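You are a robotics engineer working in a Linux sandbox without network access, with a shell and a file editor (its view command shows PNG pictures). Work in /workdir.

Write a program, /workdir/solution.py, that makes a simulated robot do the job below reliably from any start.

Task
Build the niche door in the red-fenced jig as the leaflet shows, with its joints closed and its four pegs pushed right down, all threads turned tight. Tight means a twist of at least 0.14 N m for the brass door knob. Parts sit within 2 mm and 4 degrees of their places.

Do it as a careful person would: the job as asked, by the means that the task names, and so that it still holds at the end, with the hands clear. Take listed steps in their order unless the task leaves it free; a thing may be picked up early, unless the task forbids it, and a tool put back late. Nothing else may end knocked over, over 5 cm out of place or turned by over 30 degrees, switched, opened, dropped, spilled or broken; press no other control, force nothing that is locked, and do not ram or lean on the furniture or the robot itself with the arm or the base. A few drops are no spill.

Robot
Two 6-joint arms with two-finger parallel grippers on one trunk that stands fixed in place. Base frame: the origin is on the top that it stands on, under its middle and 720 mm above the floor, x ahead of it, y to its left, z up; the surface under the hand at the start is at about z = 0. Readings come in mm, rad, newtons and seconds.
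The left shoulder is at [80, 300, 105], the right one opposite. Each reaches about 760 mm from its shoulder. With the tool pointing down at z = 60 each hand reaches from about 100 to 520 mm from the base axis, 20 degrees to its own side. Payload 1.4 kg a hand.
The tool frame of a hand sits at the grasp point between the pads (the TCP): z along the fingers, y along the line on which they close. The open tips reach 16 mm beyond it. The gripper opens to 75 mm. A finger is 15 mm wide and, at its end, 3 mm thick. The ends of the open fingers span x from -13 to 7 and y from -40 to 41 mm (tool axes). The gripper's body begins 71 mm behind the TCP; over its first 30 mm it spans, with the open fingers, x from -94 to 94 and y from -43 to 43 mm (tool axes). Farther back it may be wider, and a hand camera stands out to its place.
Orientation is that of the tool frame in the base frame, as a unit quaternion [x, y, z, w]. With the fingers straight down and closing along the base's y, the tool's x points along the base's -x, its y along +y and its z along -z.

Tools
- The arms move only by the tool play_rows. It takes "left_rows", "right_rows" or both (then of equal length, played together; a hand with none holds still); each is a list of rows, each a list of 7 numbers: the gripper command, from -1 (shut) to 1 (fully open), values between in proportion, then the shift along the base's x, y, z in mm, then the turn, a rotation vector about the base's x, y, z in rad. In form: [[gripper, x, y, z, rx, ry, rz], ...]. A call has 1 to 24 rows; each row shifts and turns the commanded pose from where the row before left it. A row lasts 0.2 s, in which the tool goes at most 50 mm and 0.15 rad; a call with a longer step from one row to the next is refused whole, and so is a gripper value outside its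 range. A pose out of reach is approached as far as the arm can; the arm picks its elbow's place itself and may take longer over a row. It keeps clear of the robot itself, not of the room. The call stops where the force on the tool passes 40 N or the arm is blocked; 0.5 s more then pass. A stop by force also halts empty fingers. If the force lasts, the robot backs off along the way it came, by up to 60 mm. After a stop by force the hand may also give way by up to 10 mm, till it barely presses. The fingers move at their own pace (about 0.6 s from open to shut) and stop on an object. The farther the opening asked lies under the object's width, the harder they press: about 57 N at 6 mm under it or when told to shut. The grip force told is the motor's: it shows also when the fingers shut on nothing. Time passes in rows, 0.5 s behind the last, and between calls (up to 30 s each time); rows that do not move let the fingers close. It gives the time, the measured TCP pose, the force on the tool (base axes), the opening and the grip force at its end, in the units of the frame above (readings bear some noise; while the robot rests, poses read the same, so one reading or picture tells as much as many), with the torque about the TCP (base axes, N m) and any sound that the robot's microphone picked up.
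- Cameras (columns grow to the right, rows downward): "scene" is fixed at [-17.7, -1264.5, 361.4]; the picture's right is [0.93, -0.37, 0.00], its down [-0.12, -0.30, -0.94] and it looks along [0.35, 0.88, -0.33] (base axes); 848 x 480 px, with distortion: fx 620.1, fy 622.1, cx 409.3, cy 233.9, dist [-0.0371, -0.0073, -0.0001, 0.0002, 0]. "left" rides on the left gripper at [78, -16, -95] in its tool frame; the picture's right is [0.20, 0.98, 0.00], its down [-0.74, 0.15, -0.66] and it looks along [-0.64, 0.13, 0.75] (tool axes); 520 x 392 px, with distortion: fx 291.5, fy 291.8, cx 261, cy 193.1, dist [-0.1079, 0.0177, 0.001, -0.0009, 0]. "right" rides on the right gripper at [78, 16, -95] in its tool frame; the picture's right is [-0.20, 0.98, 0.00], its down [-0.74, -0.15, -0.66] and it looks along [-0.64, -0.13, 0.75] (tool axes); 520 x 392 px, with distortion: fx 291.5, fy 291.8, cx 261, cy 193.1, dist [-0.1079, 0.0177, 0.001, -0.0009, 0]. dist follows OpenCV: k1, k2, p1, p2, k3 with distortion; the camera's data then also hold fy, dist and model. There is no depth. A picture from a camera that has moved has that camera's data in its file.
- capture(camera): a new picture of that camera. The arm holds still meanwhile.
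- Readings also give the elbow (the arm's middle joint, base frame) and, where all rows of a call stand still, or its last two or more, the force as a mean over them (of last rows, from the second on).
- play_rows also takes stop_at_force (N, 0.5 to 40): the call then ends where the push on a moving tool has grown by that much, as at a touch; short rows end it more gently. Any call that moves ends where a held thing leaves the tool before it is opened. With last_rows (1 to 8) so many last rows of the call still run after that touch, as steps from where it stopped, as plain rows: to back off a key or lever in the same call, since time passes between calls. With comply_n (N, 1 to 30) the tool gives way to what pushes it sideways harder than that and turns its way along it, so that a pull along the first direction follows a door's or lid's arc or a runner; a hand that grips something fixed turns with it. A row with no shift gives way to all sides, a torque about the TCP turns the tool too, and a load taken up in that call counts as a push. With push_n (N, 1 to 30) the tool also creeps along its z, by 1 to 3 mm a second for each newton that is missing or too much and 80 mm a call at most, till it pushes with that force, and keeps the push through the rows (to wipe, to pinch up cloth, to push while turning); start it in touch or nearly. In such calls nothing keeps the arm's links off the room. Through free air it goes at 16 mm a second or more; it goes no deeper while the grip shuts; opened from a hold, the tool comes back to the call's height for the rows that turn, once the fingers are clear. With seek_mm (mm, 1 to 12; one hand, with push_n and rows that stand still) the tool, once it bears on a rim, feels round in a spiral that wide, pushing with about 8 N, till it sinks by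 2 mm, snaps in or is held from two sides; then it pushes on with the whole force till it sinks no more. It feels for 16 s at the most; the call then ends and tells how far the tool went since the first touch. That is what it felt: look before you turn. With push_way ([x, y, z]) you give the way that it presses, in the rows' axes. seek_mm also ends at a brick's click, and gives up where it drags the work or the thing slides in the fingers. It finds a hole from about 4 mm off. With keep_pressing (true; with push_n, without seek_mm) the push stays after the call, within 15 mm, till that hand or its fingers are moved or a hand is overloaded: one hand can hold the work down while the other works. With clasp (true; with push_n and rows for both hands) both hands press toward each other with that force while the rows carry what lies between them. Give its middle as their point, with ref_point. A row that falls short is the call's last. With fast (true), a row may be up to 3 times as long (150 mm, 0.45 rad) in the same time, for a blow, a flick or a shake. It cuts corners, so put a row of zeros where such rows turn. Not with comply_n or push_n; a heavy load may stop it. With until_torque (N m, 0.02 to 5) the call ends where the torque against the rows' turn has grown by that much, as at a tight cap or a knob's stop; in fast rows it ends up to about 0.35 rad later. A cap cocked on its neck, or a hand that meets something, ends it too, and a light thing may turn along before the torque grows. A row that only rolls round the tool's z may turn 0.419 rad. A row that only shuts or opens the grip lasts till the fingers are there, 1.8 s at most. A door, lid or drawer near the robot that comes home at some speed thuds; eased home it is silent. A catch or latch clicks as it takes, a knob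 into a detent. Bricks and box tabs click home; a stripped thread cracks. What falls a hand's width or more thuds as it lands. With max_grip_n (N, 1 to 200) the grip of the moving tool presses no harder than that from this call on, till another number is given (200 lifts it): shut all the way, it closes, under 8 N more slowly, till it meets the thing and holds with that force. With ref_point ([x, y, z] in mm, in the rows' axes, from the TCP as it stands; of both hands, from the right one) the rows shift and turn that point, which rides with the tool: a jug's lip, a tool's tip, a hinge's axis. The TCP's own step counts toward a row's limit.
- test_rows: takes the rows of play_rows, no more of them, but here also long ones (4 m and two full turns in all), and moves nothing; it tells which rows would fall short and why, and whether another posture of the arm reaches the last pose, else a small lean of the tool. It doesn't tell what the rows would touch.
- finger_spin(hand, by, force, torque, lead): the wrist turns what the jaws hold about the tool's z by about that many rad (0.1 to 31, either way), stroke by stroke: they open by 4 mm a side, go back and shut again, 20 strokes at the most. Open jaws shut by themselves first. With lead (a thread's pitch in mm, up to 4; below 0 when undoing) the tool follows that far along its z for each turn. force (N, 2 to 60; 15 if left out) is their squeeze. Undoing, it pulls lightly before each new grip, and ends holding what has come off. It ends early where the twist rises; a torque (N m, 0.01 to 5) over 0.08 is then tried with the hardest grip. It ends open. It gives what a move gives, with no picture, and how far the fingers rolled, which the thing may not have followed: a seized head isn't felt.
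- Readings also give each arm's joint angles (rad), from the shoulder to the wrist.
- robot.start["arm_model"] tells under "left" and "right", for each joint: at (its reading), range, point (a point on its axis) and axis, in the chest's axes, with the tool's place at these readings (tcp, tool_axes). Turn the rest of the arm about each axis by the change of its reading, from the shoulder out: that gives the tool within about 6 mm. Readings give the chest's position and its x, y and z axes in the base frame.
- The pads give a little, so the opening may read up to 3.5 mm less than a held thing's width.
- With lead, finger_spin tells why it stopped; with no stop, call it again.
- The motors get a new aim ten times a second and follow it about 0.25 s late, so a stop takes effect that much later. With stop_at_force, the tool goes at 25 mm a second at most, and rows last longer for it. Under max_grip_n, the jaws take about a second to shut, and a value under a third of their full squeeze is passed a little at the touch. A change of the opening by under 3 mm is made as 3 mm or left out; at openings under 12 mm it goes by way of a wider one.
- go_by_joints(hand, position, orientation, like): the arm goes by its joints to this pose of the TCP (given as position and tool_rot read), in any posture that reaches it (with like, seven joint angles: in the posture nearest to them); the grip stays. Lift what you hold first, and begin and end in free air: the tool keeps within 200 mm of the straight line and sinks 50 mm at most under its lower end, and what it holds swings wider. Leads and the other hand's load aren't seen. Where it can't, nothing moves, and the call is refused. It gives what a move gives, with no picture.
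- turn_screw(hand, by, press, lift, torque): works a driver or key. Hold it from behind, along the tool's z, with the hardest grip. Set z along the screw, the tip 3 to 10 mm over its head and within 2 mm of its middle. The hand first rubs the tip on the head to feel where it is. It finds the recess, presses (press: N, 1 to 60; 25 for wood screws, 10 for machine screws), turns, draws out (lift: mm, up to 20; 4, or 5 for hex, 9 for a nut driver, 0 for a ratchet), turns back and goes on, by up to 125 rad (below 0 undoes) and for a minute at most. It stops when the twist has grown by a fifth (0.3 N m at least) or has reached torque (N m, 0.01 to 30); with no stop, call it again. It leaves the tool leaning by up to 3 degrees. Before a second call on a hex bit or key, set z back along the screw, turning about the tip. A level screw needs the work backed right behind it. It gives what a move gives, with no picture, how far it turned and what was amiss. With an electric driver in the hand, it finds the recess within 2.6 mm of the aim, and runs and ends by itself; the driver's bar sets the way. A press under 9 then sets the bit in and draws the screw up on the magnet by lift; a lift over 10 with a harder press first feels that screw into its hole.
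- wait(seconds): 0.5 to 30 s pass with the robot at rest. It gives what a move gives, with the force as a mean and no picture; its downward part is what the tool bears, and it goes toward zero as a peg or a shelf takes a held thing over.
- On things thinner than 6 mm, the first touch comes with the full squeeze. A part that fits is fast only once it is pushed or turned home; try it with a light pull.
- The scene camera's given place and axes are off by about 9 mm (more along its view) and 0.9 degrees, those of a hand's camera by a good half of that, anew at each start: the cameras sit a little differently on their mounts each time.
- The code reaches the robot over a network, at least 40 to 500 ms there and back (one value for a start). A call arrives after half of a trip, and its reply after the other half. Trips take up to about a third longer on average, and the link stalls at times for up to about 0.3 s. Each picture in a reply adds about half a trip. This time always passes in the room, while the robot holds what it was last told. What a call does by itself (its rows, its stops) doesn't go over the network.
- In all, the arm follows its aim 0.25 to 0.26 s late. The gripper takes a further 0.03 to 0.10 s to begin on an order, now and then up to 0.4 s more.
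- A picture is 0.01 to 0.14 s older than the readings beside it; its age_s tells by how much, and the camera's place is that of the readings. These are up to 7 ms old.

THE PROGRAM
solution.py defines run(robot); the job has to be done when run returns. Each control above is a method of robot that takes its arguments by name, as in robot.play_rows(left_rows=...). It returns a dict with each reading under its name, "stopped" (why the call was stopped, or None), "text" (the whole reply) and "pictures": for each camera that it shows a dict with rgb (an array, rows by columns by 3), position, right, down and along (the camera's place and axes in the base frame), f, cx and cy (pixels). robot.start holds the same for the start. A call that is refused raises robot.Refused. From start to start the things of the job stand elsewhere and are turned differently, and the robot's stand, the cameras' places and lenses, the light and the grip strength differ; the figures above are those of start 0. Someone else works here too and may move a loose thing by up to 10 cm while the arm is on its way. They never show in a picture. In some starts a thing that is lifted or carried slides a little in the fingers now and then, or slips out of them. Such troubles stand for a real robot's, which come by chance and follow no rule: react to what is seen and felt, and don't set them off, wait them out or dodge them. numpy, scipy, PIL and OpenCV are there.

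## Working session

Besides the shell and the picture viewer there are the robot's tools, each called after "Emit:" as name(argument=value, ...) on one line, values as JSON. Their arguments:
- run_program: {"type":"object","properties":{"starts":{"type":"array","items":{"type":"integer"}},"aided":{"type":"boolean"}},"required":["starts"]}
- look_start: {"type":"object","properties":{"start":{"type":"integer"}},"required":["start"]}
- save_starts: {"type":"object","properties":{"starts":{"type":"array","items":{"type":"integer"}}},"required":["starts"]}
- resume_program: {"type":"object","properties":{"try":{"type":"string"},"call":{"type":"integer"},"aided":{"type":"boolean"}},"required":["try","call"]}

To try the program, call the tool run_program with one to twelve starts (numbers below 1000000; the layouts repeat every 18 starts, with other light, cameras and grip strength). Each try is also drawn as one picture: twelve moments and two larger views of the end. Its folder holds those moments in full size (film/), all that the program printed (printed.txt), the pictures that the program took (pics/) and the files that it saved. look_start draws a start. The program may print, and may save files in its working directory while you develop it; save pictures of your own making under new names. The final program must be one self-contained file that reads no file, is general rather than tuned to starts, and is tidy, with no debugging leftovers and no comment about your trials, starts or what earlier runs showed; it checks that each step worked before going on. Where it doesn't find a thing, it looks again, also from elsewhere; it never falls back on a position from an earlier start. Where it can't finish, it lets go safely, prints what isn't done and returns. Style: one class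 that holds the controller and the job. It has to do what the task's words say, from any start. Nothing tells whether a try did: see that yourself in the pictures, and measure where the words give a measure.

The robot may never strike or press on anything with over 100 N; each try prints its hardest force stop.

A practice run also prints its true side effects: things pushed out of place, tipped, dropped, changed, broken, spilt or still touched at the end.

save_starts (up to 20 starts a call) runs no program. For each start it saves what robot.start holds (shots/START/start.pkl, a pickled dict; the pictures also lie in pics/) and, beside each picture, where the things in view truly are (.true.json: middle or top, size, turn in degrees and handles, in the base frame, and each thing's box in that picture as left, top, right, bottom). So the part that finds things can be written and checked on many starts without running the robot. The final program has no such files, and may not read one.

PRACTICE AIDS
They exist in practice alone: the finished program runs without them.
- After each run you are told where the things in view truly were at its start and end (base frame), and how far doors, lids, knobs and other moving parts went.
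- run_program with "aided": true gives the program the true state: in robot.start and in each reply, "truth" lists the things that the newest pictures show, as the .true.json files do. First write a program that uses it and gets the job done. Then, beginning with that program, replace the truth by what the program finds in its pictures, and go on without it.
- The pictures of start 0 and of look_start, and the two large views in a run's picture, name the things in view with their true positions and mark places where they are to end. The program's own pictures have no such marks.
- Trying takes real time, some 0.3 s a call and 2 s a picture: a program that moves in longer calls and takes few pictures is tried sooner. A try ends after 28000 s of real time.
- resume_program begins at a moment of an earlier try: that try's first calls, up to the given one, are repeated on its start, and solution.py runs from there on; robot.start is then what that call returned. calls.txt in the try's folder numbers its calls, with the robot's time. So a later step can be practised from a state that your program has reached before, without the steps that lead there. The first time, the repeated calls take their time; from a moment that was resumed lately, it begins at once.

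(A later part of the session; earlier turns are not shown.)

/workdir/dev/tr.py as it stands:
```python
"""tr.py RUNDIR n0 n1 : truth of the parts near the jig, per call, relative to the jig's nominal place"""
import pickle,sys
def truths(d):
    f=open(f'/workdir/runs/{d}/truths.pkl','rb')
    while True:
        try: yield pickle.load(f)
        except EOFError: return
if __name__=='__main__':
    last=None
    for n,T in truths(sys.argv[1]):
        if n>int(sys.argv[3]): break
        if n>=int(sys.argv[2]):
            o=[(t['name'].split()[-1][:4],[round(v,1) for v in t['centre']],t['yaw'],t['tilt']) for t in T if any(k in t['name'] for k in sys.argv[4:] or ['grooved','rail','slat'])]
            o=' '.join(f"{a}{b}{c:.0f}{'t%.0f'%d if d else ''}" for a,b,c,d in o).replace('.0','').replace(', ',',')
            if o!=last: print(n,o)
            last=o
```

```bash
cd /workdir/dev; cat p8_pegs.py p9_run.py; cat devbot.py wrapper.py resume.sh
```

```text
    # ---- pegs and knob

    def enter(self, parts, place, rim, swing=0):
        """Gets one of the round parts into a hole or onto the stud, which begins rim mm over its place.

        The grip can then swing by so many degrees. Gives the slide that leads down to the place.
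        """
        turns, stuck = place @ flat(yaw=np.arange(0, 360, 15)), self.begun(parts, place)
        goals = self.door(place) @ np.stack([moved(turns, (rim + 7) * UP), turns @ flat(yaw=swing / 2), turns @ flat(yaw=swing)], 1)
        plan = self.fetch([stuck], goals, swing != 0, lift=0) if stuck else self.fetch(parts, goals, swing != 0)
        hand, part, place = plan.hand, plan.part, turns[plan.goal]
        if stuck:
            place = flat(*place[:3, 3], heading(inv(self.door(place)) @ self.where(part)))
        else:
            self.travel(hand, self.tool_for(part, self.door(place) @ moved(place, (rim + 19) * UP)))
            if not self.check_hold(hand, part):
                raise RuntimeError(f"the {part.kind} does not show in the fingers")
            for _ in range(2):
                if not self.settle(hand, self.tool_for(part, self.door(place) @ moved(place, (rim + 7) * UP)), within=0.7):
                    raise RuntimeError(f"the {part.kind} does not get to its seat")
                self.look(hand)
            self.debug("hover", self.offset(part, place), True)
        home = place @ inv(part.T)
        slide = Record(hand=hand, part=part, door=self.door(place), home=home, pivot=home[:3, 3])
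        if not stuck and not self.sink(slide, rim, rim / 2 + 1):
            raise RuntimeError(f"the {part.kind} does not find its seat")
        return slide

    def sink(self, slide, rim, goal, aim=np.zeros(3)):
        """Lowers a part lightly from the rim to the goal, rubbing it to and fro where it stays; tells if it got there."""
        self.settle(slide.hand, slide.door @ pose(aim + (rim + 2) * UP) @ slide.home, within=0.8)
        self.lean(slide, aim + (rim - 2.5) * UP, (0, 0, 0), stride=3.0)
        centre = aim
        for stroke in range(14):
            before = self.progress(slide)
            self.lean(slide, before * [1, 1, 0] + (before[2] - 3 * (before[2] < rim - 4)) * UP, (0, 0, -2.5), stride=3.0)
            depth, astray = self.progress(slide)[2], size(self.progress(slide)[:2]) > 6
            if depth < goal or astray or depth > rim + 5:
                return depth < goal and not astray
            if depth < rim - 4:
                centre = self.progress(slide) * [1, 1, 0]
            if depth > before[2] - 1.5:
                way = spot(flat(yaw=stroke * 67.5), (1, 0, 0))
                for side, reach in ((1, 1), (-1, 1), (1, 0)):
                    self.lean(slide, centre + side * way * reach + depth * UP,
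                              side * way * (0.8 + reach * (0.6 + stroke / 14)) - 2.5 * UP, stride=3.0)
                    if self.progress(slide)[2] < depth - 2:
                        break
        return False

    def release(self, hand, part, place):
        """Lets go of a round part that sits in its hole or on the stud."""
        self.press(hand, self.tool(hand))
        T = inv(self.door(place)) @ self.where(part)
        T = self.door(place) @ flat(*place[:2, 3], T[2, 3], heading(T))
        self.attach(part, T, self.stile_at(place), spread((0.3, 0.3, 1.2), 0.05))
        self.set_opening(hand, WIDTHS[part.kind] + 14)

    def drive_peg(self, pegs, place):
        slide = self.enter(pegs, place, 17)
        for push in (5, 10, 16, 22):
            self.lean(slide, self.progress(slide) * [1, 1, 0], (0, 0, -push), stride=3.0)
            if push > 5 and self.progress(slide)[2] < 0:
                break
        self.debug("depth", np.r_[self.progress(slide), 0, 0, 0], True)
        self.lean(slide, self.progress(slide), (0, 0, -1))
        self.release(slide.hand, slide.part, place)
        self.rise(slide.hand, 25)
        self.confirm(slide.hand, slide.part)
        return slide.part

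    def swing(self, hand, hold, step, room):
        """Tool poses that turn a grip in steps about the knob's axis, while the joints keep some room."""
        T = self.where(self.knob)
        tools = flat(*T[:3, 3], heading(T) + step * np.arange(25)) @ hold
        return tools[:1 + np.argmin(np.r_[leeway(self.arms[hand], tools[1:]) > room, False])]

    def regrip_knob(self, hand, place, force):
        knob, hold = self.knob, self.grips(self.knob).poses[0]
        self.release(hand, knob, place)
        back = self.swing(hand, hold, 10, 0.15)
        self.glide(hand, *back)
        knob.T = back[-1] @ inv(hold)
        if not self.review(hand, knob):
            raise RuntimeError("the knob does not show on its stud")
        self.settle(hand, knob.T @ hold)
        lying = inv(self.tool(hand)) @ knob.T
        self.set_opening(hand, 0, force)
        lying[1, 3] = 0
        self.assume(knob, lying, spread(0.5, 0.3), hand)

    def turn_knob(self, hand, step, pieces, twists, limit):
        """Turns the knob clockwise until the twist is up by a limit on its usual run; tells whether it came to that."""
        path = self.swing(hand, inv(self.knob.T), -step, 0.1)
        for piece in np.array_split(path, min(pieces, len(path))):
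            self.press(hand, *piece, force=-1.5 * UP)
            twists.append(self.arms[hand].torque[2])
            if twists[-1] > min(np.median(twists), 0.15) + limit:
                return True
        return False

    def screw_knob(self, knobs, place):
        """Runs the knob down in a grip that slips before the thread could strip, then tightens it by its twist."""
        hand, twists = self.enter(knobs, place, 11, swing=-120).hand, [0.0] * 3
        self.set_opening(hand, 0, TURNING_GRIP)
        for _ in range(20):
            if self.turn_knob(hand, 10, 6, twists, TIGHT / 2):
                self.regrip_knob(hand, place, 200)
                if self.turn_knob(hand, 1.2, 25, twists, TIGHT):
                    self.tell("tight", np.array(twists[-6:]), "idle %.2f" % np.median(twists), "strokes", _)
                    self.release(hand, self.knob, place)
                    self.rise(hand, 30)
                    self.confirm(hand, self.knob)
                    return self.knob
            self.debug("stroke %s" % np.array(twists[-6:]), self.offset(self.knob, place), True)
            self.regrip_knob(hand, place, TURNING_GRIP)
        raise RuntimeError("the knob does not tighten")

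    # ---- the job as a whole

    def leaflet_steps(self):
        """The steps in their order, each with the parts to choose from, the place in the door and the work."""
        steps = [(f"rail {k + 1}", self.rails, flat(102.5 * side, -97.5, 0, 90 * side), self.slide_rail)
                 for k, side in enumerate((1, -1))]
        steps += [(f"slat {k + 1}", self.slats, flat(0, -45 - 50 * k), self.slide_board) for k in range(3)]
        steps += [("studded stile", [self.studded], STILE_PLACES["studded stile"], self.slide_board)]
        steps += [(f"peg {k + 1}", self.pegs, flat(x, y, 2), self.drive_peg)
                  for k, (y, x) in enumerate(zip(*combinations([-6.5, -188.5], [103, -103])))]
        steps += [("knob", [self.knob], flat(0, -195, 19), self.screw_knob),
                  ("door against the back fence", [self.grooved], STILE_PLACES["grooved stile"], self.square_up)]
        return [Record(name=name, parts=parts, place=place, work=work, part=None, tries=0)
                for name, parts, place, work in steps]

    def square_up(self, *_):
        """Pushes the door back into the jig, in which the knob's twist has shifted it."""
        self.push_home(self.studded, STILE_PLACES["studded stile"], aside=40)
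        return self.grooved

    def seated(self, part, place):
        miss = self.offset(part, place)
        if part.kind in ROUND:
            return size(miss[:2]) < 4 and miss[2] < 1.8
        gap = 1.5 if part.kind in STILE_PLACES else 3.5
        return abs(miss[0]) < 2.5 and -gap < miss[1] < 4 and abs(miss[2]) < 3 and abs(miss[5]) < np.radians(2.5)

    def come_apart(self, step):
        """Whether a finished step has to be done again. A slat that is short is pushed home by the next board."""
        short = step.part.kind == "rail" and not self.studded.fitted and self.offset(step.part, step.place)[1] < -4
        return short or self.begun([step.part], step.place) is None

    def recover(self, place):
        """Frees the hands after a mishap: what they hold is left in its seat or set aside, what they lost is looked for."""
        for hand, arm in self.arms.items():
            part, arm.aim, lost = self.held(hand), None, self.dropped(hand)
            if lost:
                self.assume(part, self.where(part), RESTING)
            elif part and self.begun([part], place) is None:
                self.rise(hand, 25)
                self.set_aside(hand, part)
            elif part and part.kind in ROUND:
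                self.release(hand, part, place)
            elif part:
                self.let_go(hand, part, self.door() @ place, 7)
            if self.tool(hand)[2, 3] < 85:
                self.rise(hand, 95 - self.tool(hand)[2, 3])
            if lost:
                self.unsettle(None, 2)
                self.search(part)

    def attempt(self, step):
        """Does a step, and marks what the pictures then show to be done and undone."""
        self.recover(step.place)
        part = step.work([part for part in step.parts if not part.fitted], step.place)
        self.inspect(part)
        self.debug(part.kind, self.offset(part, step.place), self.seated(part, step.place))
        for other in self.steps:
            if other.part and self.come_apart(other):
                self.debug("apart " + other.name, self.offset(other.part, other.place))
                other.part.fitted, other.part = False, None
        if self.seated(part, step.place):
            step.part, part.fitted = part, True

    def build(self):
        while step := next((step for step in self.steps if step.part is None), None):
            if step.tries == 6 or self.reading["clock"] > 6000:
                raise RuntimeError(f"the step '{step.name}' keeps failing")
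            self.checkpoint(step)
            step.tries += 1
            try:
                self.attempt(step)
            except self.troubles as trouble:
                self.tell(f"Trying again: {trouble}.")

    def stand_back(self):
        """Ends with one hand parked and the other high over the door."""
        for hand, T in islice(self.viewpoints(spot(self.door(), (0, -100, 19)), 430), 1):
            self.take_turn(hand)
            self.travel(hand, T)

    def withdraw(self):
        """Puts down whatever is still held and gets both hands clear of the work."""
        place = next((step.place for step in self.steps if step.part is None), np.eye(4))
        for action, argument in [(self.recover, place)] + [(self.park, hand) for hand in HANDS]:
            try:
                action(argument)
            except self.troubles as trouble:
                print(f"While withdrawing: {trouble}.")

    def run(self):
        try:
            self.survey()
            self.build()
            self.stand_back()
        except self.troubles as trouble:
            print(f"Giving up: {trouble}.")
            self.withdraw()
        undone = [step.name for step in self.steps if step.part is None]
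        print("Not done: " + ", ".join(undone) + "." if undone else "The door is built.")


def run(robot):
    DoorBuilder(robot).run()
"""dev subclass: logging, overlays, checkpoints, truth-based finding"""
import sys,os,time,json,traceback,copy
from dbg import *
import door
class Budget(Exception): pass
class Proxy:
    first,budget=0,1300
    def __init__(s,robot,bot=None): s.r=robot;s.n=0;s.log=open('log.txt','a',buffering=1);s.truth={};s.t0=time.time()
    def __getattr__(s,name):
        f=getattr(s.r,name)
        if name in('start','Refused'): return f
        def call(**k):
            if s.n-s.first>s.budget or time.time()-s.t0>7000: raise Budget('call budget')
            r=f(**k);s.n+=1
            o={a:b for a,b in k.items() if not a.endswith('_rows')};h=k.get('hand') or k.get('camera') or('left' if 'left_rows' in k else 'right')
            if name=='play_rows':
                R=np.array(k[h+'_rows']);d=R[:,1:].sum(0);d[3:]*=57.3
                s.log.write(f"#{s.n} t{r['clock']:.1f} {h[0]} n{len(R)} g{R[-1,0]:.2f} d{d} {o or ''} -> {np.array(r[h+'_position'])} F{np.array(r[h+'_ft_force'])} w{r[h+'_grip_width']} {r['stopped'] or ''}\n")
            elif name!='capture': s.log.write(f"#{s.n} {name} {o} {r['text'][:600]}\n")
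            s.last=r
            if name!='capture': pickle.dump((s.n,name,k,{a:b for a,b in r.items() if a not in('pictures','truth')}),open('calls.pkl','ab'))
            if r.get('truth'): s.lasttruth=r['truth'];pickle.dump((s.n,r['truth']),open('truths.pkl','ab'))
            return r
        return call
def truth_pose(t):
    k=t['name'];c=t['centre'];z=t['foot_top_z'][0]
    if 'leaflet' in k: return flat(c[0],c[1],0,t['yaw']+90)@pose((-96,0,0))
    return flat(c[0],c[1],z,t['yaw']+(0 if 'rail' in k or 'peg' in k or 'knob' in k else 90)+(180 if 'stile' in k and 0 else 0))
class Dev(DoorBuilder):
    def __init__(s,robot):
        super().__init__(Proxy(robot));s.np=0;pickle.dump({k:({h:v[h] for h in HANDS} if k=='pictures' else v) for k,v in robot.start.items()},open('start.pkl','wb'))
    def say(s,*a): s.robot.log.write(' '.join(map(str,a))+'\n')
    def tell(s,*a): s.say(*a);print(*a)
    def accept(s,fit): super().accept(fit);s.lastfit=fit
    def fit(s,view,bodies,starts=1,guess=None):
        f=super().fit(view,bodies,starts,guess);s.tried=f
        if f is not None and (f.shares.min()<.5): s.say('      weak',[(b.kind,int(c),round(float(x),2)) for b,c,x in zip(f.bodies,f.counts,f.shares) if x<.5])
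        return f
    def capture(s,hand):
        v=super().capture(hand);s.np+=1;v.n=s.robot.n
        pickle.dump((hand,v.lens,{k:x for k,x in v.reading.items() if k.startswith(hand)}),open(f'v{v.n:03d}.pkl','wb'));return v
    def study(s,view,starts=1):
        if not hasattr(view,'n'): view.n=0
        s.lastfit=s.tried=None;s.take_reading(view.hand,view.reading);T0=s.tool(view.hand);out=super().study(view,starts);f=s.lastfit or s.tried
        n=getattr(view,'n',0);cv2.imwrite(f'o{n:03d}.jpg',overlay(view,f,1.5)[:,:,::-1])
        if s.lastfit: pickle.dump((f.poses,[b.kind for b in f.bodies],f.shares,view.free>0,[(b.kind,s.where(b)) for b in s.known() if not any(b is x for x in f.bodies)]),open(f'f{n:03d}.pkl','wb'))
        s.say(f'#{n} look',view.hand[0],'dtool',dsix(T0,s.tool(view.hand)),[(b.kind[:4],int(c),round(float(x),2)) for b,c,x in zip(f.bodies,f.counts,f.shares)] if s.lastfit else 'NOFIT')
        return out
    def rel(s,body): return six(inv(s.jig.T)@s.where(body))
    def plan(s,*a,**k):
        t=time.time();p=super().plan(*a,**k)
        if p: s.say('plan',p.part.kind,six(p.part.T)[[0,1,2,5]],p.hand,'cost',round(p.cost,1),'goal',p.goal,'rest',None if p.rest is None else six(p.rest)[[0,1,2,5]],'take',six(p.way@p.hold@about(1,180)),round(time.time()-t,1),'s')
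        return p
    def checkpoint(s,step):
        name=step.name.replace(' ','').replace('dooragainstthebackfence','end')+('_%d'%step.tries if step.tries else '')
        d={k:v for k,v in s.__dict__.items() if k not in('robot','lastfit','tried','steps','troubles','survey')};d['state']=[(t.part,t.tries) for t in s.steps];pickle.dump((s.robot.n,d),open(f'cp_{name}.pkl','wb'));s.say('checkpoint',name,'call',s.robot.n)
    @classmethod
    def resume(cls,robot,path):
        s=cls.__new__(cls);n,d=pickle.load(open(path,'rb'));s.__dict__.update(d);s.robot=Proxy(robot);s.robot.n=s.robot.first=n
        for b in s.bodies:
            if b.kind in SHAPES: b.shape=SHAPES[b.kind]
            b.last=getattr(b,'last',None)
        for a in s.arms.values(): a.aim=None;a.balked=getattr(a,'balked',[])
        s.troubles=(RuntimeError,robot.Refused);s.steps=s.leaflet_steps()
        if 'state' in d:
            for t,(p,k) in zip(s.steps,d['state']): t.part,t.tries=p,k
        else:
            s.grooved.fitted=False
            for t in s.steps:
                if t.name in d['done']: t.part=min([p for p in t.parts if p.fitted],key=lambda p:size(s.offset(p,t.place)[:2]))
        s.survey=lambda:None
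        s.note({**robot.start,'stopped':None});return s
    def search(s,part):
        s.tell('search',part.kind,six(s.where(part))[:3].round());super().search(part);s.tell('found',six(part.T).round())
    def check_hold(s,hand,part):
        T=part.T;r=super().check_hold(hand,part);d=dsix(T,part.T)
        (s.tell if not r or size(d[:3])>3 or size(d[3:])>3 else s.say)('hold',part.kind,r,d.round(1));return r
class Clumsy(Dev):
    '''drops what it carries: plan = {kind: number of drops}'''
    drops={};slip=False;rng=np.random.default_rng(int(time.time()));bias=.75
    def travel(s,hand,target):
        p=s.held(hand);s.slip=bool(p) and s.drops.get(p.kind,0)>0 and getattr(p,'n',0)<s.each
        try: super().travel(hand,target)
        finally: s.slip=False
    each=1
    def play(s,hand,steps,**o):
        if not s.slip or len(steps)<7: return super().play(hand,steps,**o)
        s.slip=False;p=s.held(hand);s.drops[p.kind]-=1;p.n=getattr(p,'n',0)+1
        at=carry(inv(s.door()),s.where(p)[:3,3]+np.cumsum(np.array(steps)[:,:3],0));ks=np.arange(3,len(steps)-1)
        over=[k for k in ks if abs(at[k-1,0])<135 and -230<at[k-1,1]<50]
        k=s.rng.choice(over if over and s.rng.random()<s.bias else ks);first=max(k-20,0)
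        if first: super().play(hand,steps[:first])
        g=min(1,(WIDTHS[p.kind]+14)/37.5-1);rows=[[-1,*map(float,x)] for x in steps[first:k]]+[[g,*map(float,x)] for x in steps[k:k+2]]+[[-1,0,0,0,0,0,0]]*4
        s.note(s.robot.play_rows(**{hand+'_rows':rows}));s.arms[hand].aim=None
        t=[t for t in getattr(s.robot,'lasttruth',[]) if p.kind.split()[0] in t['name']];t=min(t,key=lambda t:size(np.array(t['centre'][:2])-s.where(p)[:2,3])) if t else None
        raise RuntimeError(f"DROP {p.kind} w{s.arms[hand].opening} "+(f"{t['centre']} yaw {t['yaw']} tilt {t['tilt']}" if t else ''))
def start_number(): return int(os.getcwd().split('start')[-1].split('_')[0])
import sys
sys.path.insert(0,'/workdir/dev')
from devbot import *
def run(robot):
    b=Dev(robot)
    try: b.run()
    except Exception: b.tell(traceback.format_exc()[-600:])
#!/bin/sh
# resume.sh RUNDIR NAME
sed "s#Dev(robot)#Dev.resume(robot,'/workdir/runs/$1/cp_$2.pkl')#" /workdir/dev/wrapper.py > /workdir/solution.py; grep "checkpoint $2 " /workdir/runs/$1/log.txt
```

```bash
cd /workdir; grep -n "checkpoint\|Trying\|^hold\|search\|found\|^plan" runs/032_start37/log.txt | sed -n 1,60p | cut -c1-200; cat dev/lt.py
```

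```text
158:checkpoint rail1 call 48
159:plan rail [ 338.01 -690.16   -0.07  -25.48] right cost 1.6 goal 0 rest None take [ -1.56   0.    25.37   0.   -10.     0.  ] 0.0 s
173:hold rail True [ 1.5 -0.   5.7 -0.  -1.5  0.3]
209:checkpoint rail2 call 84
210:plan rail [ 234.27 -804.3    -0.07  176.87] right cost 7.0 goal 0 rest None take [57.87  0.   22.82  0.   12.    0.  ] 0.2 s
226:hold rail True [-0.4  0.1  2.  -0.  -2.1  0.1]
262:checkpoint slat1 call 122
263:plan slat [203.51   8.73   0.27   6.77] right cost 0.6 goal 0 rest None take [-0.   0.  18.8  0.  -0.   0. ] 0.0 s
275:hold slat True [-0.1  0.2 -1.1  0.3 -0.1 -0. ]
400:checkpoint rail1_1 call 200
419:checkpoint slat2 call 212
420:plan slat [200.66 -73.66   0.23 178.72] right cost 2.2 goal 0 rest None take [24.   0.  18.8  0.  -0.   0. ] 0.0 s
436:hold slat True [-0.4 -0.  -0.4  0.1  0.  -0.5]
503:checkpoint slat3 call 267
504:plan slat [326.98 160.78   0.08  95.95] right cost 2.3 goal 0 rest None take [ -4.23   0.    19.96   0.   -28.     0.  ] 0.0 s
518:hold slat True [-0.5  0.2 -2.2  0.1  0.3 -0.1]
578:checkpoint studdedstile call 315
579:plan studded stile [ 225.76 -525.01   -0.01    2.27] right cost 0.6 goal 0 rest None take [-0.   0.  19.8  0.  -0.   0. ] 0.0 s
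592:hold studded stile True [ 1.9  0.1 21.1 -0.   0.7  0.1]
594:Trying again: the right arm was stopped: it lost its load.
595:checkpoint studdedstile_1 call 326
597:search studded stile [ 335. -404.   19.]
1164:Trying again: the right arm was stopped: stopped in row 4 (right hand): the held thing left the tool; the commanded pose is now the measured one.
1165:checkpoint studdedstile_2 call 490
1166:plan studded stile [ 335.28 -403.67   19.14   -0.19] right cost 0.6 goal 0 rest None take [-0.   0.  19.8  0.  -0.   0. ] 0.0 s
1170:search studded stile [ 335. -404.   19.]
1210:found [ 101. -583.    0.    0.   -0.  -93.]
1211:plan studded stile [ 100.61 -582.53    0.01  -92.7 ] right cost 0.6 goal 0 rest None take [-0.   0.  19.8  0.  -0.   0. ] 0.0 s
1226:hold studded stile True [ 0.8  0.  -0.4  0.  -0.1 -0.1]
1298:checkpoint peg1 call 560
1299:plan peg [382.04 -13.41   0.06   7.6 ] right cost 1.2 goal 18 rest None take [ -0.    0.   37.8  -0.   -0.  -70. ] 0.1 s
1312:hold peg True [-0.8 -0.   0.4  0.1 -0.8  0. ]
1340:checkpoint peg2 call 591
1341:plan peg [493.11 -22.77   0.02   2.43] right cost 2.0 goal 0 rest None take [ -3.66   0.    39.04   0.   -24.     0.  ] 0.1 s
1356:hold peg True [-0.7 -0.1  0.4 -0.2 -0.5  0. ]
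1394:checkpoint peg3 call 630
1395:plan peg [541.76  18.54  -0.07   4.62] right cost 3.0 goal 0 rest None take [ -5.79   0.    38.22   0.   -40.     0.  ] 0.0 s
1410:hold peg True [-0.5 -0.2  1.  -0.1  0.1  0. ]
1448:checkpoint peg4 call 670
1449:plan peg [500.44 151.58  -0.01  -0.32] right cost 3.4 goal 2 rest None take [ -4.58  -4.58  37.58  -0.   -46.    45.  ] 0.0 s
1468:hold peg True [ 0.1 -0.1  1.1 -0.1  0.   0. ]
1524:checkpoint knob call 720
1525:plan knob [ 454.58 -535.36    0.08    4.25] right cost 1.0 goal 6 rest None take [-0.  -0.  24.8  0.  -0.  70. ] 0.0 s
1539:hold knob True [ 0.8  0.1 -0.4 -0.1  0.3  0. ]
1718:checkpoint end call 895
"""lt.py RUNDIR n0 n1 [kinds]: log lines merged with truth"""
import sys,re
from tr import truths
d,a,b=sys.argv[1],int(sys.argv[2]),int(sys.argv[3]);K=sys.argv[4:] or ['grooved','rail','slat'];TT={}
try:
    for n,T in truths(d):
        if n>b: break
        if n>=a: TT[n]=T
except FileNotFoundError: pass
n=0;seen={}
for l in open(f'/workdir/runs/{d}/log.txt'):
    m=re.match(r'#(\d+) ',l)
    if m and (int(m[1])>n): n=int(m[1])
    if n>b: break
    if n<a: continue
    l=re.sub(r'\s+',' ',l.strip()).replace('[ ','[').replace(' ]',']').replace(', ',',').replace("'",'')
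    if m and ' look ' not in l:
        mm=re.match(r'#(\d+) t\S+ (\w) (n\d+) (g\S+) d\[.*?\] (.*?)-> \[.*?\] F(\[.*?\]) (.*)',l)
        if mm: l=f'#{mm[1]} {mm[2]} {mm[3]} {mm[5]}F{mm[6]} {mm[7]}'
        o=[]
        for t in TT.get(int(m[1]),[]):
            if any(k in t['name'] for k in K):
                s=f"{t['name'].split()[-1][:4]}{[round(v) for v in t['centre']]}{t['yaw']:.0f}{'t%.0f'%t['tilt'] if t['tilt'] else ''}".replace(', ',',')
                o.append(s)
        new=[s for s in o if s not in seen.get('last',[])];seen['last']=o or seen.get('last',[])
        if new: l+='  T: '+' '.join(new)
    print(l[:230])
```

```bash
cd /workdir/dev; cat p1_geometry.py p2_shapes.py
```

```text
"""Builds the niche door in its jig, guided by the two hand cameras.

Lengths are in mm and poses are 4x4 matrices in the base frame. One Kalman filter holds the arms' errors,
the cameras' mounts and the pose of every part; each picture refines it by fitting the edges of solid models.
"""
from functools import cache
from itertools import islice
from types import SimpleNamespace as Record

import cv2
import numpy as np
from scipy.optimize import least_squares, linprog
from scipy.spatial import ConvexHull
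from scipy.spatial.transform import Rotation

HANDS = ("left", "right")
UP = np.array([0.0, 0.0, 1.0])


# ---------------------------------------------------------------- poses

def unit(v):
    return v / (np.linalg.norm(v, axis=-1, keepdims=True) + 1e-12)


def size(v):
    return np.linalg.norm(v, axis=-1)


def pose(position=(0, 0, 0), turn=(0, 0, 0)):
    """Poses from positions and rotation vectors."""
    position, turn = np.broadcast_arrays(np.asarray(position, float), np.asarray(turn, float))
    out = np.zeros(position.shape[:-1] + (4, 4))
    out[..., :3, :3] = Rotation.from_rotvec(turn.reshape(-1, 3).copy()).as_matrix().reshape(out[..., :3, :3].shape)
    out[..., :3, 3] = position
    out[..., 3, 3] = 1
    return out


def frame(position, axes):
    return pose(position, Rotation.from_matrix(np.transpose(axes)).as_rotvec())


def flat(x=0.0, y=0.0, z=0.0, yaw=0.0):
    """Level poses; yaw in degrees."""
    x, y, z, yaw = np.broadcast_arrays(x, y, z, yaw)
    return pose(np.stack([x, y, z], -1), np.radians(yaw)[..., None] * UP)


def about(axis, degrees):
    return pose(turn=np.radians(np.asarray(degrees, float))[..., None] * np.eye(3)[axis])


def pointing(x, y, z, yaw=0.0, pitch=0.0, roll=0.0):
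    """Tool poses: fingers down, the camera facing along yaw, the tips swung forward by pitch."""
    return flat(x, y, z, yaw) @ about(0, roll) @ about(1, 180.0 - np.asarray(pitch))


def inv(T):
    return np.linalg.inv(T)


def carry(T, points):
    return np.asarray(points, float) @ np.swapaxes(T[..., :3, :3], -1, -2) + T[..., None, :3, 3]


def spot(T, point):
    return T[..., :3, :3] @ np.asarray(point, float) + T[..., :3, 3]


def moved(T, step):
    """T shifted by step[:3] and turned about its own origin by step[3:], in base axes."""
    step = np.asarray(step, float)
    out = pose(turn=step[..., 3:] if step.shape[-1] == 6 else np.zeros_like(step)) @ T
    out[..., :3, 3] = T[..., :3, 3] + step[..., :3]
    return out


def between(A, B):
    """The step that moves A to B."""
    turn = B[..., :3, :3] @ np.swapaxes(A[..., :3, :3], -1, -2)
    turn = Rotation.from_matrix(turn.reshape(-1, 3, 3)).as_rotvec().reshape(turn.shape[:-1])
    return np.concatenate([B[..., :3, 3] - A[..., :3, 3], turn], -1)


def rigid_link(lever):
    """How a small step of a body moves a frame that is fixed to it at the end of a lever."""
    link = np.eye(6)
    link[:3, 3:] = np.cross(lever, np.eye(3))
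    return link


def heading(T):
    return np.degrees(np.arctan2(T[..., 1, 0], T[..., 0, 0]))


def wrap(degrees):
    return (degrees + 180) % 360 - 180


def spread(shift, turn):
    """Six standard deviations from mm and degrees."""
    return np.r_[np.broadcast_to(shift, 3), np.radians(np.broadcast_to(turn, 3))]


def combinations(*values):
    return [v.ravel() for v in np.meshgrid(*values, indexing="ij")]


def among(record, records):
    return any(record is other for other in records)


# ---------------------------------------------------------------- arms

JOINTS = [0, 1, 3, 4, 5, 6]
# An arm's errors: joint offsets, joint flex per N m, base shift and tilt, and the slack of the present posture.
ERROR_MEAN = np.r_[np.zeros(6), 0, 1e-3, 7e-4, 0.0115, 0.005, 0, np.zeros(12)]
SLACK = spread(0.5, 0.14)
STIFFNESS = np.array([80e3, 80e3, 80e3, 11e3, 11e3, 10e3])
ERROR_SPREAD = np.r_[np.radians([0.7, 0.9, 0.9, 2.2, 1.2, 2.2]), 0, 3e-4, 5e-4, 2e-3, 2e-3, 0,
                     spread((9, 4, 3), 0.7), SLACK]


def arm_geometry(model, chest):
    points = carry(chest, np.array(model["point"])[JOINTS])
    axes = unit(np.array(model["axis"])[JOINTS]) @ chest[:3, :3].T
    tool = chest @ frame(model["tcp"], model["tool_axes"])
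    wrist = points[5] + axes[5] * ((points[4] - points[5]) @ axes[5])
    arm = Record(at=np.array(model["at"])[JOINTS], limits=np.array(model["range"])[JOINTS], points=points, axes=axes,
                 tool=tool, wrist=spot(inv(tool), wrist), shoulder=size((points[1] - points[0])[:2]),
                 links=size(np.diff([*points[1:4], wrist], axis=0)), base=points[0] * [1, 1, 0],
                 masses=[(1, points[1:3].mean(0), 1.4), (2, points[2:4].mean(0), 1.0), (3, points[3:5].mean(0), 0.45),
                         (4, points[5], 0.4), (5, spot(tool, (-44, 0, -90)), 0.7)])
    arm.zero = link_angles(arm, tool)
    arm.signs = np.sign(link_angles(arm, forward(arm, arm.at + 0.05)[-1]) - arm.zero)
    arm.limits[2, 0] = arm.at[2] - arm.zero[2] + 0.3
    return arm


def forward(arm, q):
    """How each of the six links has moved at joint angles q, followed by the tool's pose."""
    chain, T = [], np.eye(4)
    for i in range(6):
        turn = pose(turn=(q[..., i, None] - arm.at[i]) * arm.axes[i])
        turn[..., :3, 3] = arm.points[i] - turn[..., :3, :3] @ arm.points[i]
        T = T @ turn
        chain.append(T)
    return chain + [T @ arm.tool]


def link_angles(arm, T):
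    """Closed-form posture for tool poses, elbow up; the elbow is straight where they are out of reach."""
    wrist = spot(T, arm.wrist) - arm.base - arm.points[1, 2] * UP
    out = unit(wrist * [1, 1, 0])
    side, z = np.cross(UP, out), T[..., :3, 2]
    lean = np.arctan2((z * out).sum(-1), -z[..., 2])
    r = size(wrist[..., :2]) - arm.shoulder - arm.links[2] * np.sin(lean)
    h = wrist[..., 2] + arm.links[2] * np.cos(lean)
    a, b = arm.links[:2]
    elbow = np.arccos(np.clip((r * r + h * h - a * a - b * b) / (2 * a * b), -1, 1))
    upper = np.arctan2(r, h) - np.arctan2(b * np.sin(elbow), a + b * np.cos(elbow))
    back = unit(np.cross(side, z))
    roll = np.arctan2((T[..., :3, 1] * back).sum(-1), (T[..., :3, 0] * back).sum(-1))
    return np.stack([np.arctan2(out[..., 1], out[..., 0]), upper, elbow, np.pi - lean - upper - elbow,
                     np.arcsin(np.clip((z * side).sum(-1), -1, 1)), roll], -1)


def inverse(arm, T):
    return arm.at + arm.signs * (link_angles(arm, T) - arm.zero)


def joint_errors(arm, q, error):
    chain, torque = forward(arm, q), np.zeros(np.shape(q))
    for j in range(1, 5):
        for link, centre, mass in arm.masses[j - 1:]:
            lever = (spot(chain[link], centre) - spot(chain[j], arm.points[j])) / 1000
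            torque[..., j] += (np.cross(lever, -9.81 * mass * UP) * (chain[j][..., :3, :3] @ arm.axes[j])).sum(-1)
    return error[..., :6] + error[..., 6:12] * torque


def base_error(arm, error):
    return pose(arm.points[0] + error[..., 12:15], error[..., 15:18]) @ pose(-arm.points[0])


def true_tool(arm, error):
    """Where the tool really is at the arm's present readings."""
    bent = forward(arm, arm.q + joint_errors(arm, arm.q, error))[-1]
    T = moved(arm.read, between(forward(arm, arm.q)[-1], bent))
    return moved(base_error(arm, error) @ T, error[..., 18:])


def posture(arm, T):
    """The joint readings at which the tool really is at T."""
    q = inverse(arm, inv(base_error(arm, arm.error)) @ moved(T, -arm.error[18:]))
    return q - joint_errors(arm, q, arm.error)


def within_limits(arm, q, T):
    """The posture q for a tool pose T, or else the nearest that the joints allow: the tool tilts rather than shifts."""
    low, high = arm.limits.T + [[0.03], [-0.03]]
    if ((low < q) & (q < high)).all():
        return q
    wanted = inv(base_error(arm, arm.error)) @ moved(T, -arm.error[18:])
    return least_squares(lambda q: between(forward(arm, q + joint_errors(arm, q, arm.error))[-1], wanted) / spread(1, 3),
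                         np.clip(q, low + 0.01, high - 0.01), bounds=(low, high), max_nfev=20).x


def strain(arm, q, force):
    """How far the soft joints must be commanded beyond q for the fingertips to press with a force."""
    tips = spot(forward(arm, q[:, None] + 1e-5 * np.eye(7, 6))[-1], (0, 0, 9))
    return (tips[:, :6] - tips[:, 6:]) / 1e-5 @ force / STIFFNESS


def leeway(arm, T):
    """How far, in rad, the joints stay from their limits with the tool at T."""
    q = inverse(arm, inv(base_error(arm, arm.error)) @ T) - arm.error[:6]
    return np.minimum(q - arm.limits[:, 0], arm.limits[:, 1] - q).min(-1)


# ---------------------------------------------------------------- solid models

TABLE, PLATE, FENCE, PINE, OAK, WALNUT, BRASS, HOLE, STEEL, PAPER, GROOVE, BEAD = range(12)
COLOURS = np.array([(105, 126, 147), (82, 85, 88), (175, 65, 50), (230, 200, 145), (205, 155, 92), (125, 75, 50),
                    (125, 92, 25), (70, 52, 30), (170, 170, 170), (240, 238, 230), (120, 88, 50),
                    (170, 122, 72)], float)
PLATE_TOP, RACK_TOP, RACK_DEPTH = 12.0, 17.7, 11.7


def box(x, y, z):
    return np.stack(combinations(x, y, z), 1).astype(float)


def lathe(profile, x=0.0, y=0.0, sides=16):
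    angles = np.arange(sides) * 2 * np.pi / sides
    return np.array([(x + r * np.cos(a), y + r * np.sin(a), z) for r, z in profile for a in angles])


def holes(x, y, z, radius=5.1):
    return [(lathe([(radius, z - 0.5), (radius, z + 0.02)], side * x, y, 12), HOLE) for side in (-1, 1)]


def make_shape(solids, gap=3.0):
    """A model from convex solids (corners, material), with sample points along all of their edges."""
    pieces, samples = [], []
    for corners, material in solids:
        hull = ConvexHull(corners)
        faces = hull.equations
        distinct = [i for i in range(len(faces)) if not (faces[:i, :3] @ faces[i, :3] > 1 - 1e-7).any()]
        centre = (corners.min(0) + corners.max(0)) / 2
        pieces.append(Record(corners=corners, faces=faces[distinct], material=material, centre=centre,
                             radius=size(corners - centre).max()))
        for i, neighbours in enumerate(hull.neighbors):
            for k, j in enumerate(neighbours):
                a, b = corners[np.delete(hull.simplices[i], k)]
                if j > i and faces[i, :3] @ faces[j, :3] < 1 - 1e-7 and size(b - a) > 0.8:
                    count = max(1, int(size(b - a) / gap))
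                    samples += [(a + (b - a) * t, unit(b - a), faces[i, :3], faces[j, :3], [material] * 3)
                                for t in (np.arange(count) + 0.5) / count]
    samples = np.array(samples)
    buried = [(samples[:, 0] @ piece.faces[:, :3].T + piece.faces[:, 3]).max(1) < -0.01 for piece in pieces]
    points, tangents, face_a, face_b, materials = np.swapaxes(samples[~np.any(buried, axis=0)], 0, 1)
    return Record(solids=pieces, points=points, tangents=tangents, face_a=face_a, face_b=face_b,
                  thin=materials[:, 0] == BEAD)


def jig_shape():
    outline = [(126.1, 23.7), (141.9, 23.7), (141.9, -157.4), (131.1, -157.4), (126.1, -142.4)]
    fences = [np.array([(side * x, y, z) for x, y in outline for z in (PLATE_TOP, 18.6)]) for side in (-1, 1)]
    fences.append(box((-141.9, 141.9), (22.75, 44), (PLATE_TOP, 18.6)))
    plates = [box((-144.5, 144.5), (-286.4, 51.7), (0, PLATE_TOP)), box((82, 118), (87.3, 278.8), (0, RACK_TOP))]
    return make_shape([(c, PLATE) for c in plates] + [(c, FENCE) for c in fences], 4.0)


def stile_shape(studded):
    solids = [(box((-125, 125), (-22.5, 22.5), (0, 19)), PINE)] + holes(103, 6.5, 19)
    if studded:
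        solids += [(box(side * np.array([87.7, 119.3]), (22, 22.52), (5.7, 13.3)), GROOVE) for side in (-1, 1)]
        return make_shape(solids + [(lathe([(3, 19), (3, 30)], sides=10), STEEL)])
    return make_shape(solids + [(box((-119.3, 119.3), (22, 22.52), (5.7, 13.3)), GROOVE)])


def rail_shape():
    return make_shape([(box((-75.2, 75.2), (-22.5, 22.5), (0, 19)), PINE),
                       (box((-107, 107), (-16.6, 14.6), (6, 13)), PINE),
                       (box((-75.1, 75.1), (22, 22.52), (5.7, 13.3)), GROOVE)] + holes(91.3, -1, 13, 5.25))


def slat_shape():
    body = np.vstack([box((-79.7, 79.7), (-27.5, 22.1), (0, 14.5)), box((-79.7, 79.7), (-26, 20.6), (16,))])
    tongue = np.vstack([box((-85.5, 85.5), (-21.5, 25.4), (6, 13)), box((-85.5, 85.5), (27.4,), (8, 11))])
    beads = [(box((-79, 79), (y - 0.55, y + 0.55), (15.5, 16.02)), BEAD) for y in (9.0, 15.15)]
    return make_shape([(body, OAK), (tongue, OAK), (box((-79.6, 79.6), (-27.52, -27), (0, 13.3)), GROOVE)] + beads)


def leaflet_shape():
    """The leaning board, in slices so that it also serves as an obstacle; its foot runs along y."""
    slices = [box((0, 3), (-210, 210), (low, low + 26)) for low in np.arange(10) * 26]
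    return make_shape([(corners + corners[:, 2:] * [0.578, 0, 0] + 5.1 * UP, PAPER) for corners in slices], 8.0)


SHAPES = {
    "jig": jig_shape(), "grooved stile": stile_shape(False), "studded stile": stile_shape(True),
    "rail": rail_shape(), "slat": slat_shape(), "leaflet": leaflet_shape(),
    "peg": make_shape([(lathe([(3.7, 0), (5, 1.3), (5, 34.7), (3.7, 36)]), WALNUT)], 2.0),
    "knob": make_shape([(lathe([(10, 0), (10, 1.2), (6, 5)], sides=24), BRASS), (lathe([(6, 4), (6, 10)]), BRASS),
                        (lathe([(6, 9), (15, 17.7), (15, 24), (12, 26.3), (7, 27.6), (2, 28)], sides=24), BRASS)], 2.0),
}

# Cross-sections of a finger: (x, z) of its back and of its front edge, and its thickness.
FINGER_SECTIONS = [((-8.5, 12), (6.5, 16), 2), ((-18, 0), (7, 0), 4.5), ((-29, -15), (7.4, -15), 6.9),
                   ((-56, -52), (8, -52), 22), ((-61, -68), (7, -68), 23.5)]


def finger_sections(opening):
    return [[np.array([(x, side * (opening / 2 + y), z) for x, z in (back, front) for y in (0, thick)])
             for back, front, thick in FINGER_SECTIONS] for side in (-1, 1)]


def finger_outline(opening):
    """The open fingers' silhouette as the hand camera sees it, dark against the background."""
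    lines = [((6.4, 1.68, 15.8), (7.4, 6.61, -15.4), 14, 1), ((7.4, 6.61, -15.4), (8.3, 20.15, -49.9), 20, 1),
             ((-7.75, -0.31, 11.8), (-44.1, 0.56, -36.3), 24, -1), ((6.4, 1.68, 15.8), (2.15, 0, 14.7), 1, -1)]
    rows = []
    for side in (-1, 1):
        for a, b, count, sign in lines:
            a, b = (np.array([a, b]) + [0, opening / 2, 0]) * [1, side, 1]
            rows += [(a + (b - a) * t, unit(b - a), np.full(3, -50.0 * side * sign))
                     for t in (np.arange(count) + 1) / (count + 1)]
    points, tangents, contrast = np.swapaxes(rows, 0, 1)
    return Record(solids=[], points=points, tangents=tangents, contrast=contrast, thin=np.zeros(len(points)))


def hand_points(opening):
    """Points on the fingers and, with a margin, on the gripper's body and its camera, in the tool frame."""
    sections = [s for finger in finger_sections(opening) for s in finger]
    body = [box((-100, -80, -62, -44, 6), np.linspace(-47, 47, 7), (-66,)), box((-100,), (-47, 0, 47), (-115,))]
    camera = [box((x,), np.linspace(-36, 36, 5), (z,)) for x, z in ((45, -90), (78, -76), (98, -92), (90, -115))]
    return np.vstack(sections + body + camera)


def nominal_mount(hand):
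    side = 1 if hand == "left" else -1
    return frame((77.6, -16.3 * side, -94.3), [(0.2027 * side, 0.9792, 0), (-0.7375, 0.153 * side, -0.6576),
                                               (-0.6435, 0.133 * side, 0.7534)])
```

```bash
cd /workdir; python dev/lt.py 032_start37 315 335 studded; grep -n "^#3[2-9][0-9] \|^#4[0-9][0-9] " runs/032_start37/log.txt | grep -v look | awk '{print $1,$3,$5,$NF,$(NF-1)}' | awk 'NR%8==0' | head -20
```

```text
#315 look r dtool [0.18 -0.09 0.4 0. 0.03 -0.22] [(jig,278,0.99),(groo,138,1.0),(stud,124,0.97),(knob,37,0.95),(leaf,76,0.97),(rail,135,0.96),(rail,71,1.0),(slat,243,0.93),(slat,215,0.91),(slat,279,0.99),(peg,50,0.92),(peg,35,1.0)
slat [0.5 1.3 0. -0. -0. 0.]
checkpoint studdedstile call 315
plan studded stile [225.76 -525.01 -0.01 2.27] right cost 0.6 goal 0 rest None take [-0. 0. 19.8 0. -0. 0.] 0.0 s
#316 r n20 F[-0.6 0.9 0.5] w64.8  T: stil[228,-526,15]-88
#317 look r dtool [-0.1 0.41 -0.31 0.15 0. 0.1] [(jig,75,0.99),(stud,171,0.95),(slat,54,0.93)]
#318 r n1 F[0.3 -0.2 0.1] w64.8
#319 r n3 F[0.4 0.6 -0.4] w64.8
#320 look r dtool [0.04 -0. -0.22 -0.01 -0.04 0.02] [(jig,56,0.98),(stud,151,0.97)]
#321 r n1 F[0.7 -1.3 -0.2] w64.8
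#322 r n1 {max_grip_n: 200} F[-0.8 0.4 0.] w44.7
#323 r n2 F[0.3 0.4 -1.6] w44.7  T: stil[227,-524,28]-88t1
#324 r n12 F[-0.4 -0.1 0.8] w44.9  T: stil[339,-409,27]-90
weak [(studded stile,124,0.28)]
#325 look r dtool [-0.38 -0.65 0.35 0.06 0.06 -0.06] [(jig,38,0.92),(leaf,15,0.93),(rail,49,0.98),(slat,12,1.0),(slat,337,0.91)]
#325 look r dtool [-0.07 -0.02 0.01 0.01 0.01 -0.02] [(jig,41,0.85),(stud,152,0.92),(leaf,23,0.96),(rail,49,0.98),(slat,12,1.0),(slat,335,0.91)]
hold studded stile True [1.9 0.1 21.1 -0. 0.7 0.1]
#326 r n2 F[0.3 0.6 -0.6] w4.4  T: stil[340,-406,33]-90
Trying again: the right arm was stopped: it lost its load.
checkpoint studdedstile_1 call 326
#327 r n3 F[0.4 -0.5 -1.7] w4.4  T: stil[341,-405,67]-90t1
search studded stile [335. -404. 19.]
#328 r n13 F[-0.8 -0.8 -1.2] w4.4  T: stil[262,-362,140]-120t19
#330 r n20 F[0.5 -0.5 -2.6] w4.4  T: stil[244,-460,122]-60t29
weak [(rail,17,0.0)]
#329 look r dtool [-0.4 0.03 0.1 -0.01 0.08 -0.1] [(jig,116,0.54),(leaf,42,0.9),(rail,152,0.99),(slat,129,0.97),(slat,54,0.93),(slat,263,0.87)]
weak [(rail,161,0.47)]
#331 look r dtool [-0.4 -0.02 0.49 -0.12 -0. -0.09] [(jig,407,0.54),(groo,155,0.99),(knob,44,0.8),(leaf,69,0.96),(rail,189,0.83),(slat,274,0.95),(slat,266,0.82),(slat,429,0.63),(peg,28,0.96),(peg,35,1.0),(peg,32,0.88),(peg,51,1.0)
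weak [(studded stile,205,0.2)]
weak [(studded stile,209,0.2)]
weak [(rail,182,0.23)]
weak [(rail,182,0.25)]
weak [(studded stile,180,0.19)]
weak [(studded stile,180,0.19)]
weak [(studded stile,241,0.2)]
weak [(studded stile,236,0.17)]
weak [(rail,198,0.17)]
weak [(rail,192,0.17)]
weak [(slat,345,0.17)]
weak [(slat,282,0.24)]
weak [(slat,497,0.16)]
weak [(slat,356,0.18)]
weak [(studded stile,200,0.17)]
weak [(studded stile,207,0.17)]
weak [(slat,341,0.18)]
weak [(slat,327,0.2)]
weak [(slat,405,0.17)]
weak [(slat,362,0.18)]
weak [(studded stile,322,0.26)]
weak [(studded stile,274,0.19)]
weak [(rail,375,0.21)]
weak [(rail,267,0.2)]
weak [(slat,188,0.19)]
weak [(slat,244,0.25)]
weak [(rail,167,0.17)]
weak [(rail,192,0.17)]
weak [(studded stile,357,0.03)]
weak [(studded stile,346,0.06)]
weak [(studded stile,283,0.05)]
weak [(studded stile,370,0.04)]
weak [(studded stile,358,0.04)]
weak [(studded stile,357,0.06)]
weak [(studded stile,355,0.05)]
weak [(studded stile,343,0.04)]
weak [(studded stile,346,0.04)]
weak [(studded stile,357,0.04)]
weak [(studded stile,334,0.04)]
weak [(studded stile,347,0.02)]
weak [(studded stile,363,0.07)]
weak [(studded stile,349,0.07)]
weak [(studded stile,318,0.04)]
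weak [(studded stile,303,0.03)]
weak [(studded stile,380,0.08)]
weak [(studded stile,356,0.07)]
weak [(studded stile,340,0.04)]
weak [(studded stile,351,0.04)]
#332 r n17 F[-0.5 -0.1 -0.9] w4.4  T: stil[277,-368,154]-107t7
#334 r n8 F[-0.4 0.6 -1.9] w4.4  T: stil[298,-465,175]-125t15
599:#330 r g-0.97 w4.4 -2.6]
713:#343 l g-0.97 w0.0 -0.5]
721:#357 r g-0.97 w4.4 -0.1]
802:#370 l g-0.97 w0.0 0.2]
810:#386 l g-0.97 w0.0 0.2]
818:#400 r g-0.97 w4.4 -1.1]
826:#412 r g-0.97 w4.4 -2.7]
1056:#426 r g-0.97 w4.4 -0.3]
1135:#441 r g-0.97 w4.4 ]
1143:#455 l g-0.97 w0.0 0.4]
1151:#471 l g-0.97 w0.0 0.1]
1159:#483 r g-0.97 w4.5 -2.1]
1197:#497 r g-0.97 w0.0 -0.2]
```

```bash
cd /workdir; cat dev/show.py; ls runs/032_start37/ | grep "^o3[12]"; cat dev/p3_vision.py | sed -n 1,400p | grep -n "^def " 
```

```text
import sys,glob,cv2,numpy as np
d=glob.glob(f'/workdir/runs/{int(sys.argv[1]):03d}_start{sys.argv[2]}*')[0];ims=[]
for n in sys.argv[3:]:
    im=cv2.imread(f'{d}/o{int(n):03d}.jpg').copy();cv2.putText(im,n,(5,25),0,.9,(0,255,255),2);ims.append(im)
c=min(2,len(ims)) if len(ims)<5 else 3
if c==3: ims=[cv2.resize(i,(520,392),interpolation=cv2.INTER_AREA) for i in ims]
while len(ims)%c: ims.append(ims[0]*0)
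cv2.imwrite('/workdir/out/a.png',np.vstack([np.hstack(ims[i:i+c]) for i in range(0,len(ims),c)]))
o313.jpg
o315.jpg
o317.jpg
o320.jpg
o325.jpg
o329.jpg
3:def pixels(lens, xy):
13:def sample(image, uv, outside=0):
18:def unmasked(lens, mount, opening):
32:def cast(origin, rays, scene):
54:def image_edges(camera, points, tangents):
62:def visible_edges(view, camera, shape, T, scene):
94:def match_edges(view, xy, normals, contrast, reach):
113:def linearise(view, poses, owner, points, tangents):
126:def fit_edges(view, poses, shapes, scenery, prior, start, narrow):
190:def balanced(rgb):
196:def colour_masks(image):
205:def project(lens, camera, points):
212:def sight_lines(lens, camera, uv):
219:def template(kind, layer, yaw):
230:def height_at(heights, points):
235:def resting_poses(kind, T, heights):
245:def footprint_guesses(view, kind, heights):
269:def blob_guesses(view, kind, heights):
297:def fallen_guess(views, part, heights, random):
```

```bash
cd /workdir; python dev/show.py 32 37 320 325 329 331
```

```text
(no output)
```

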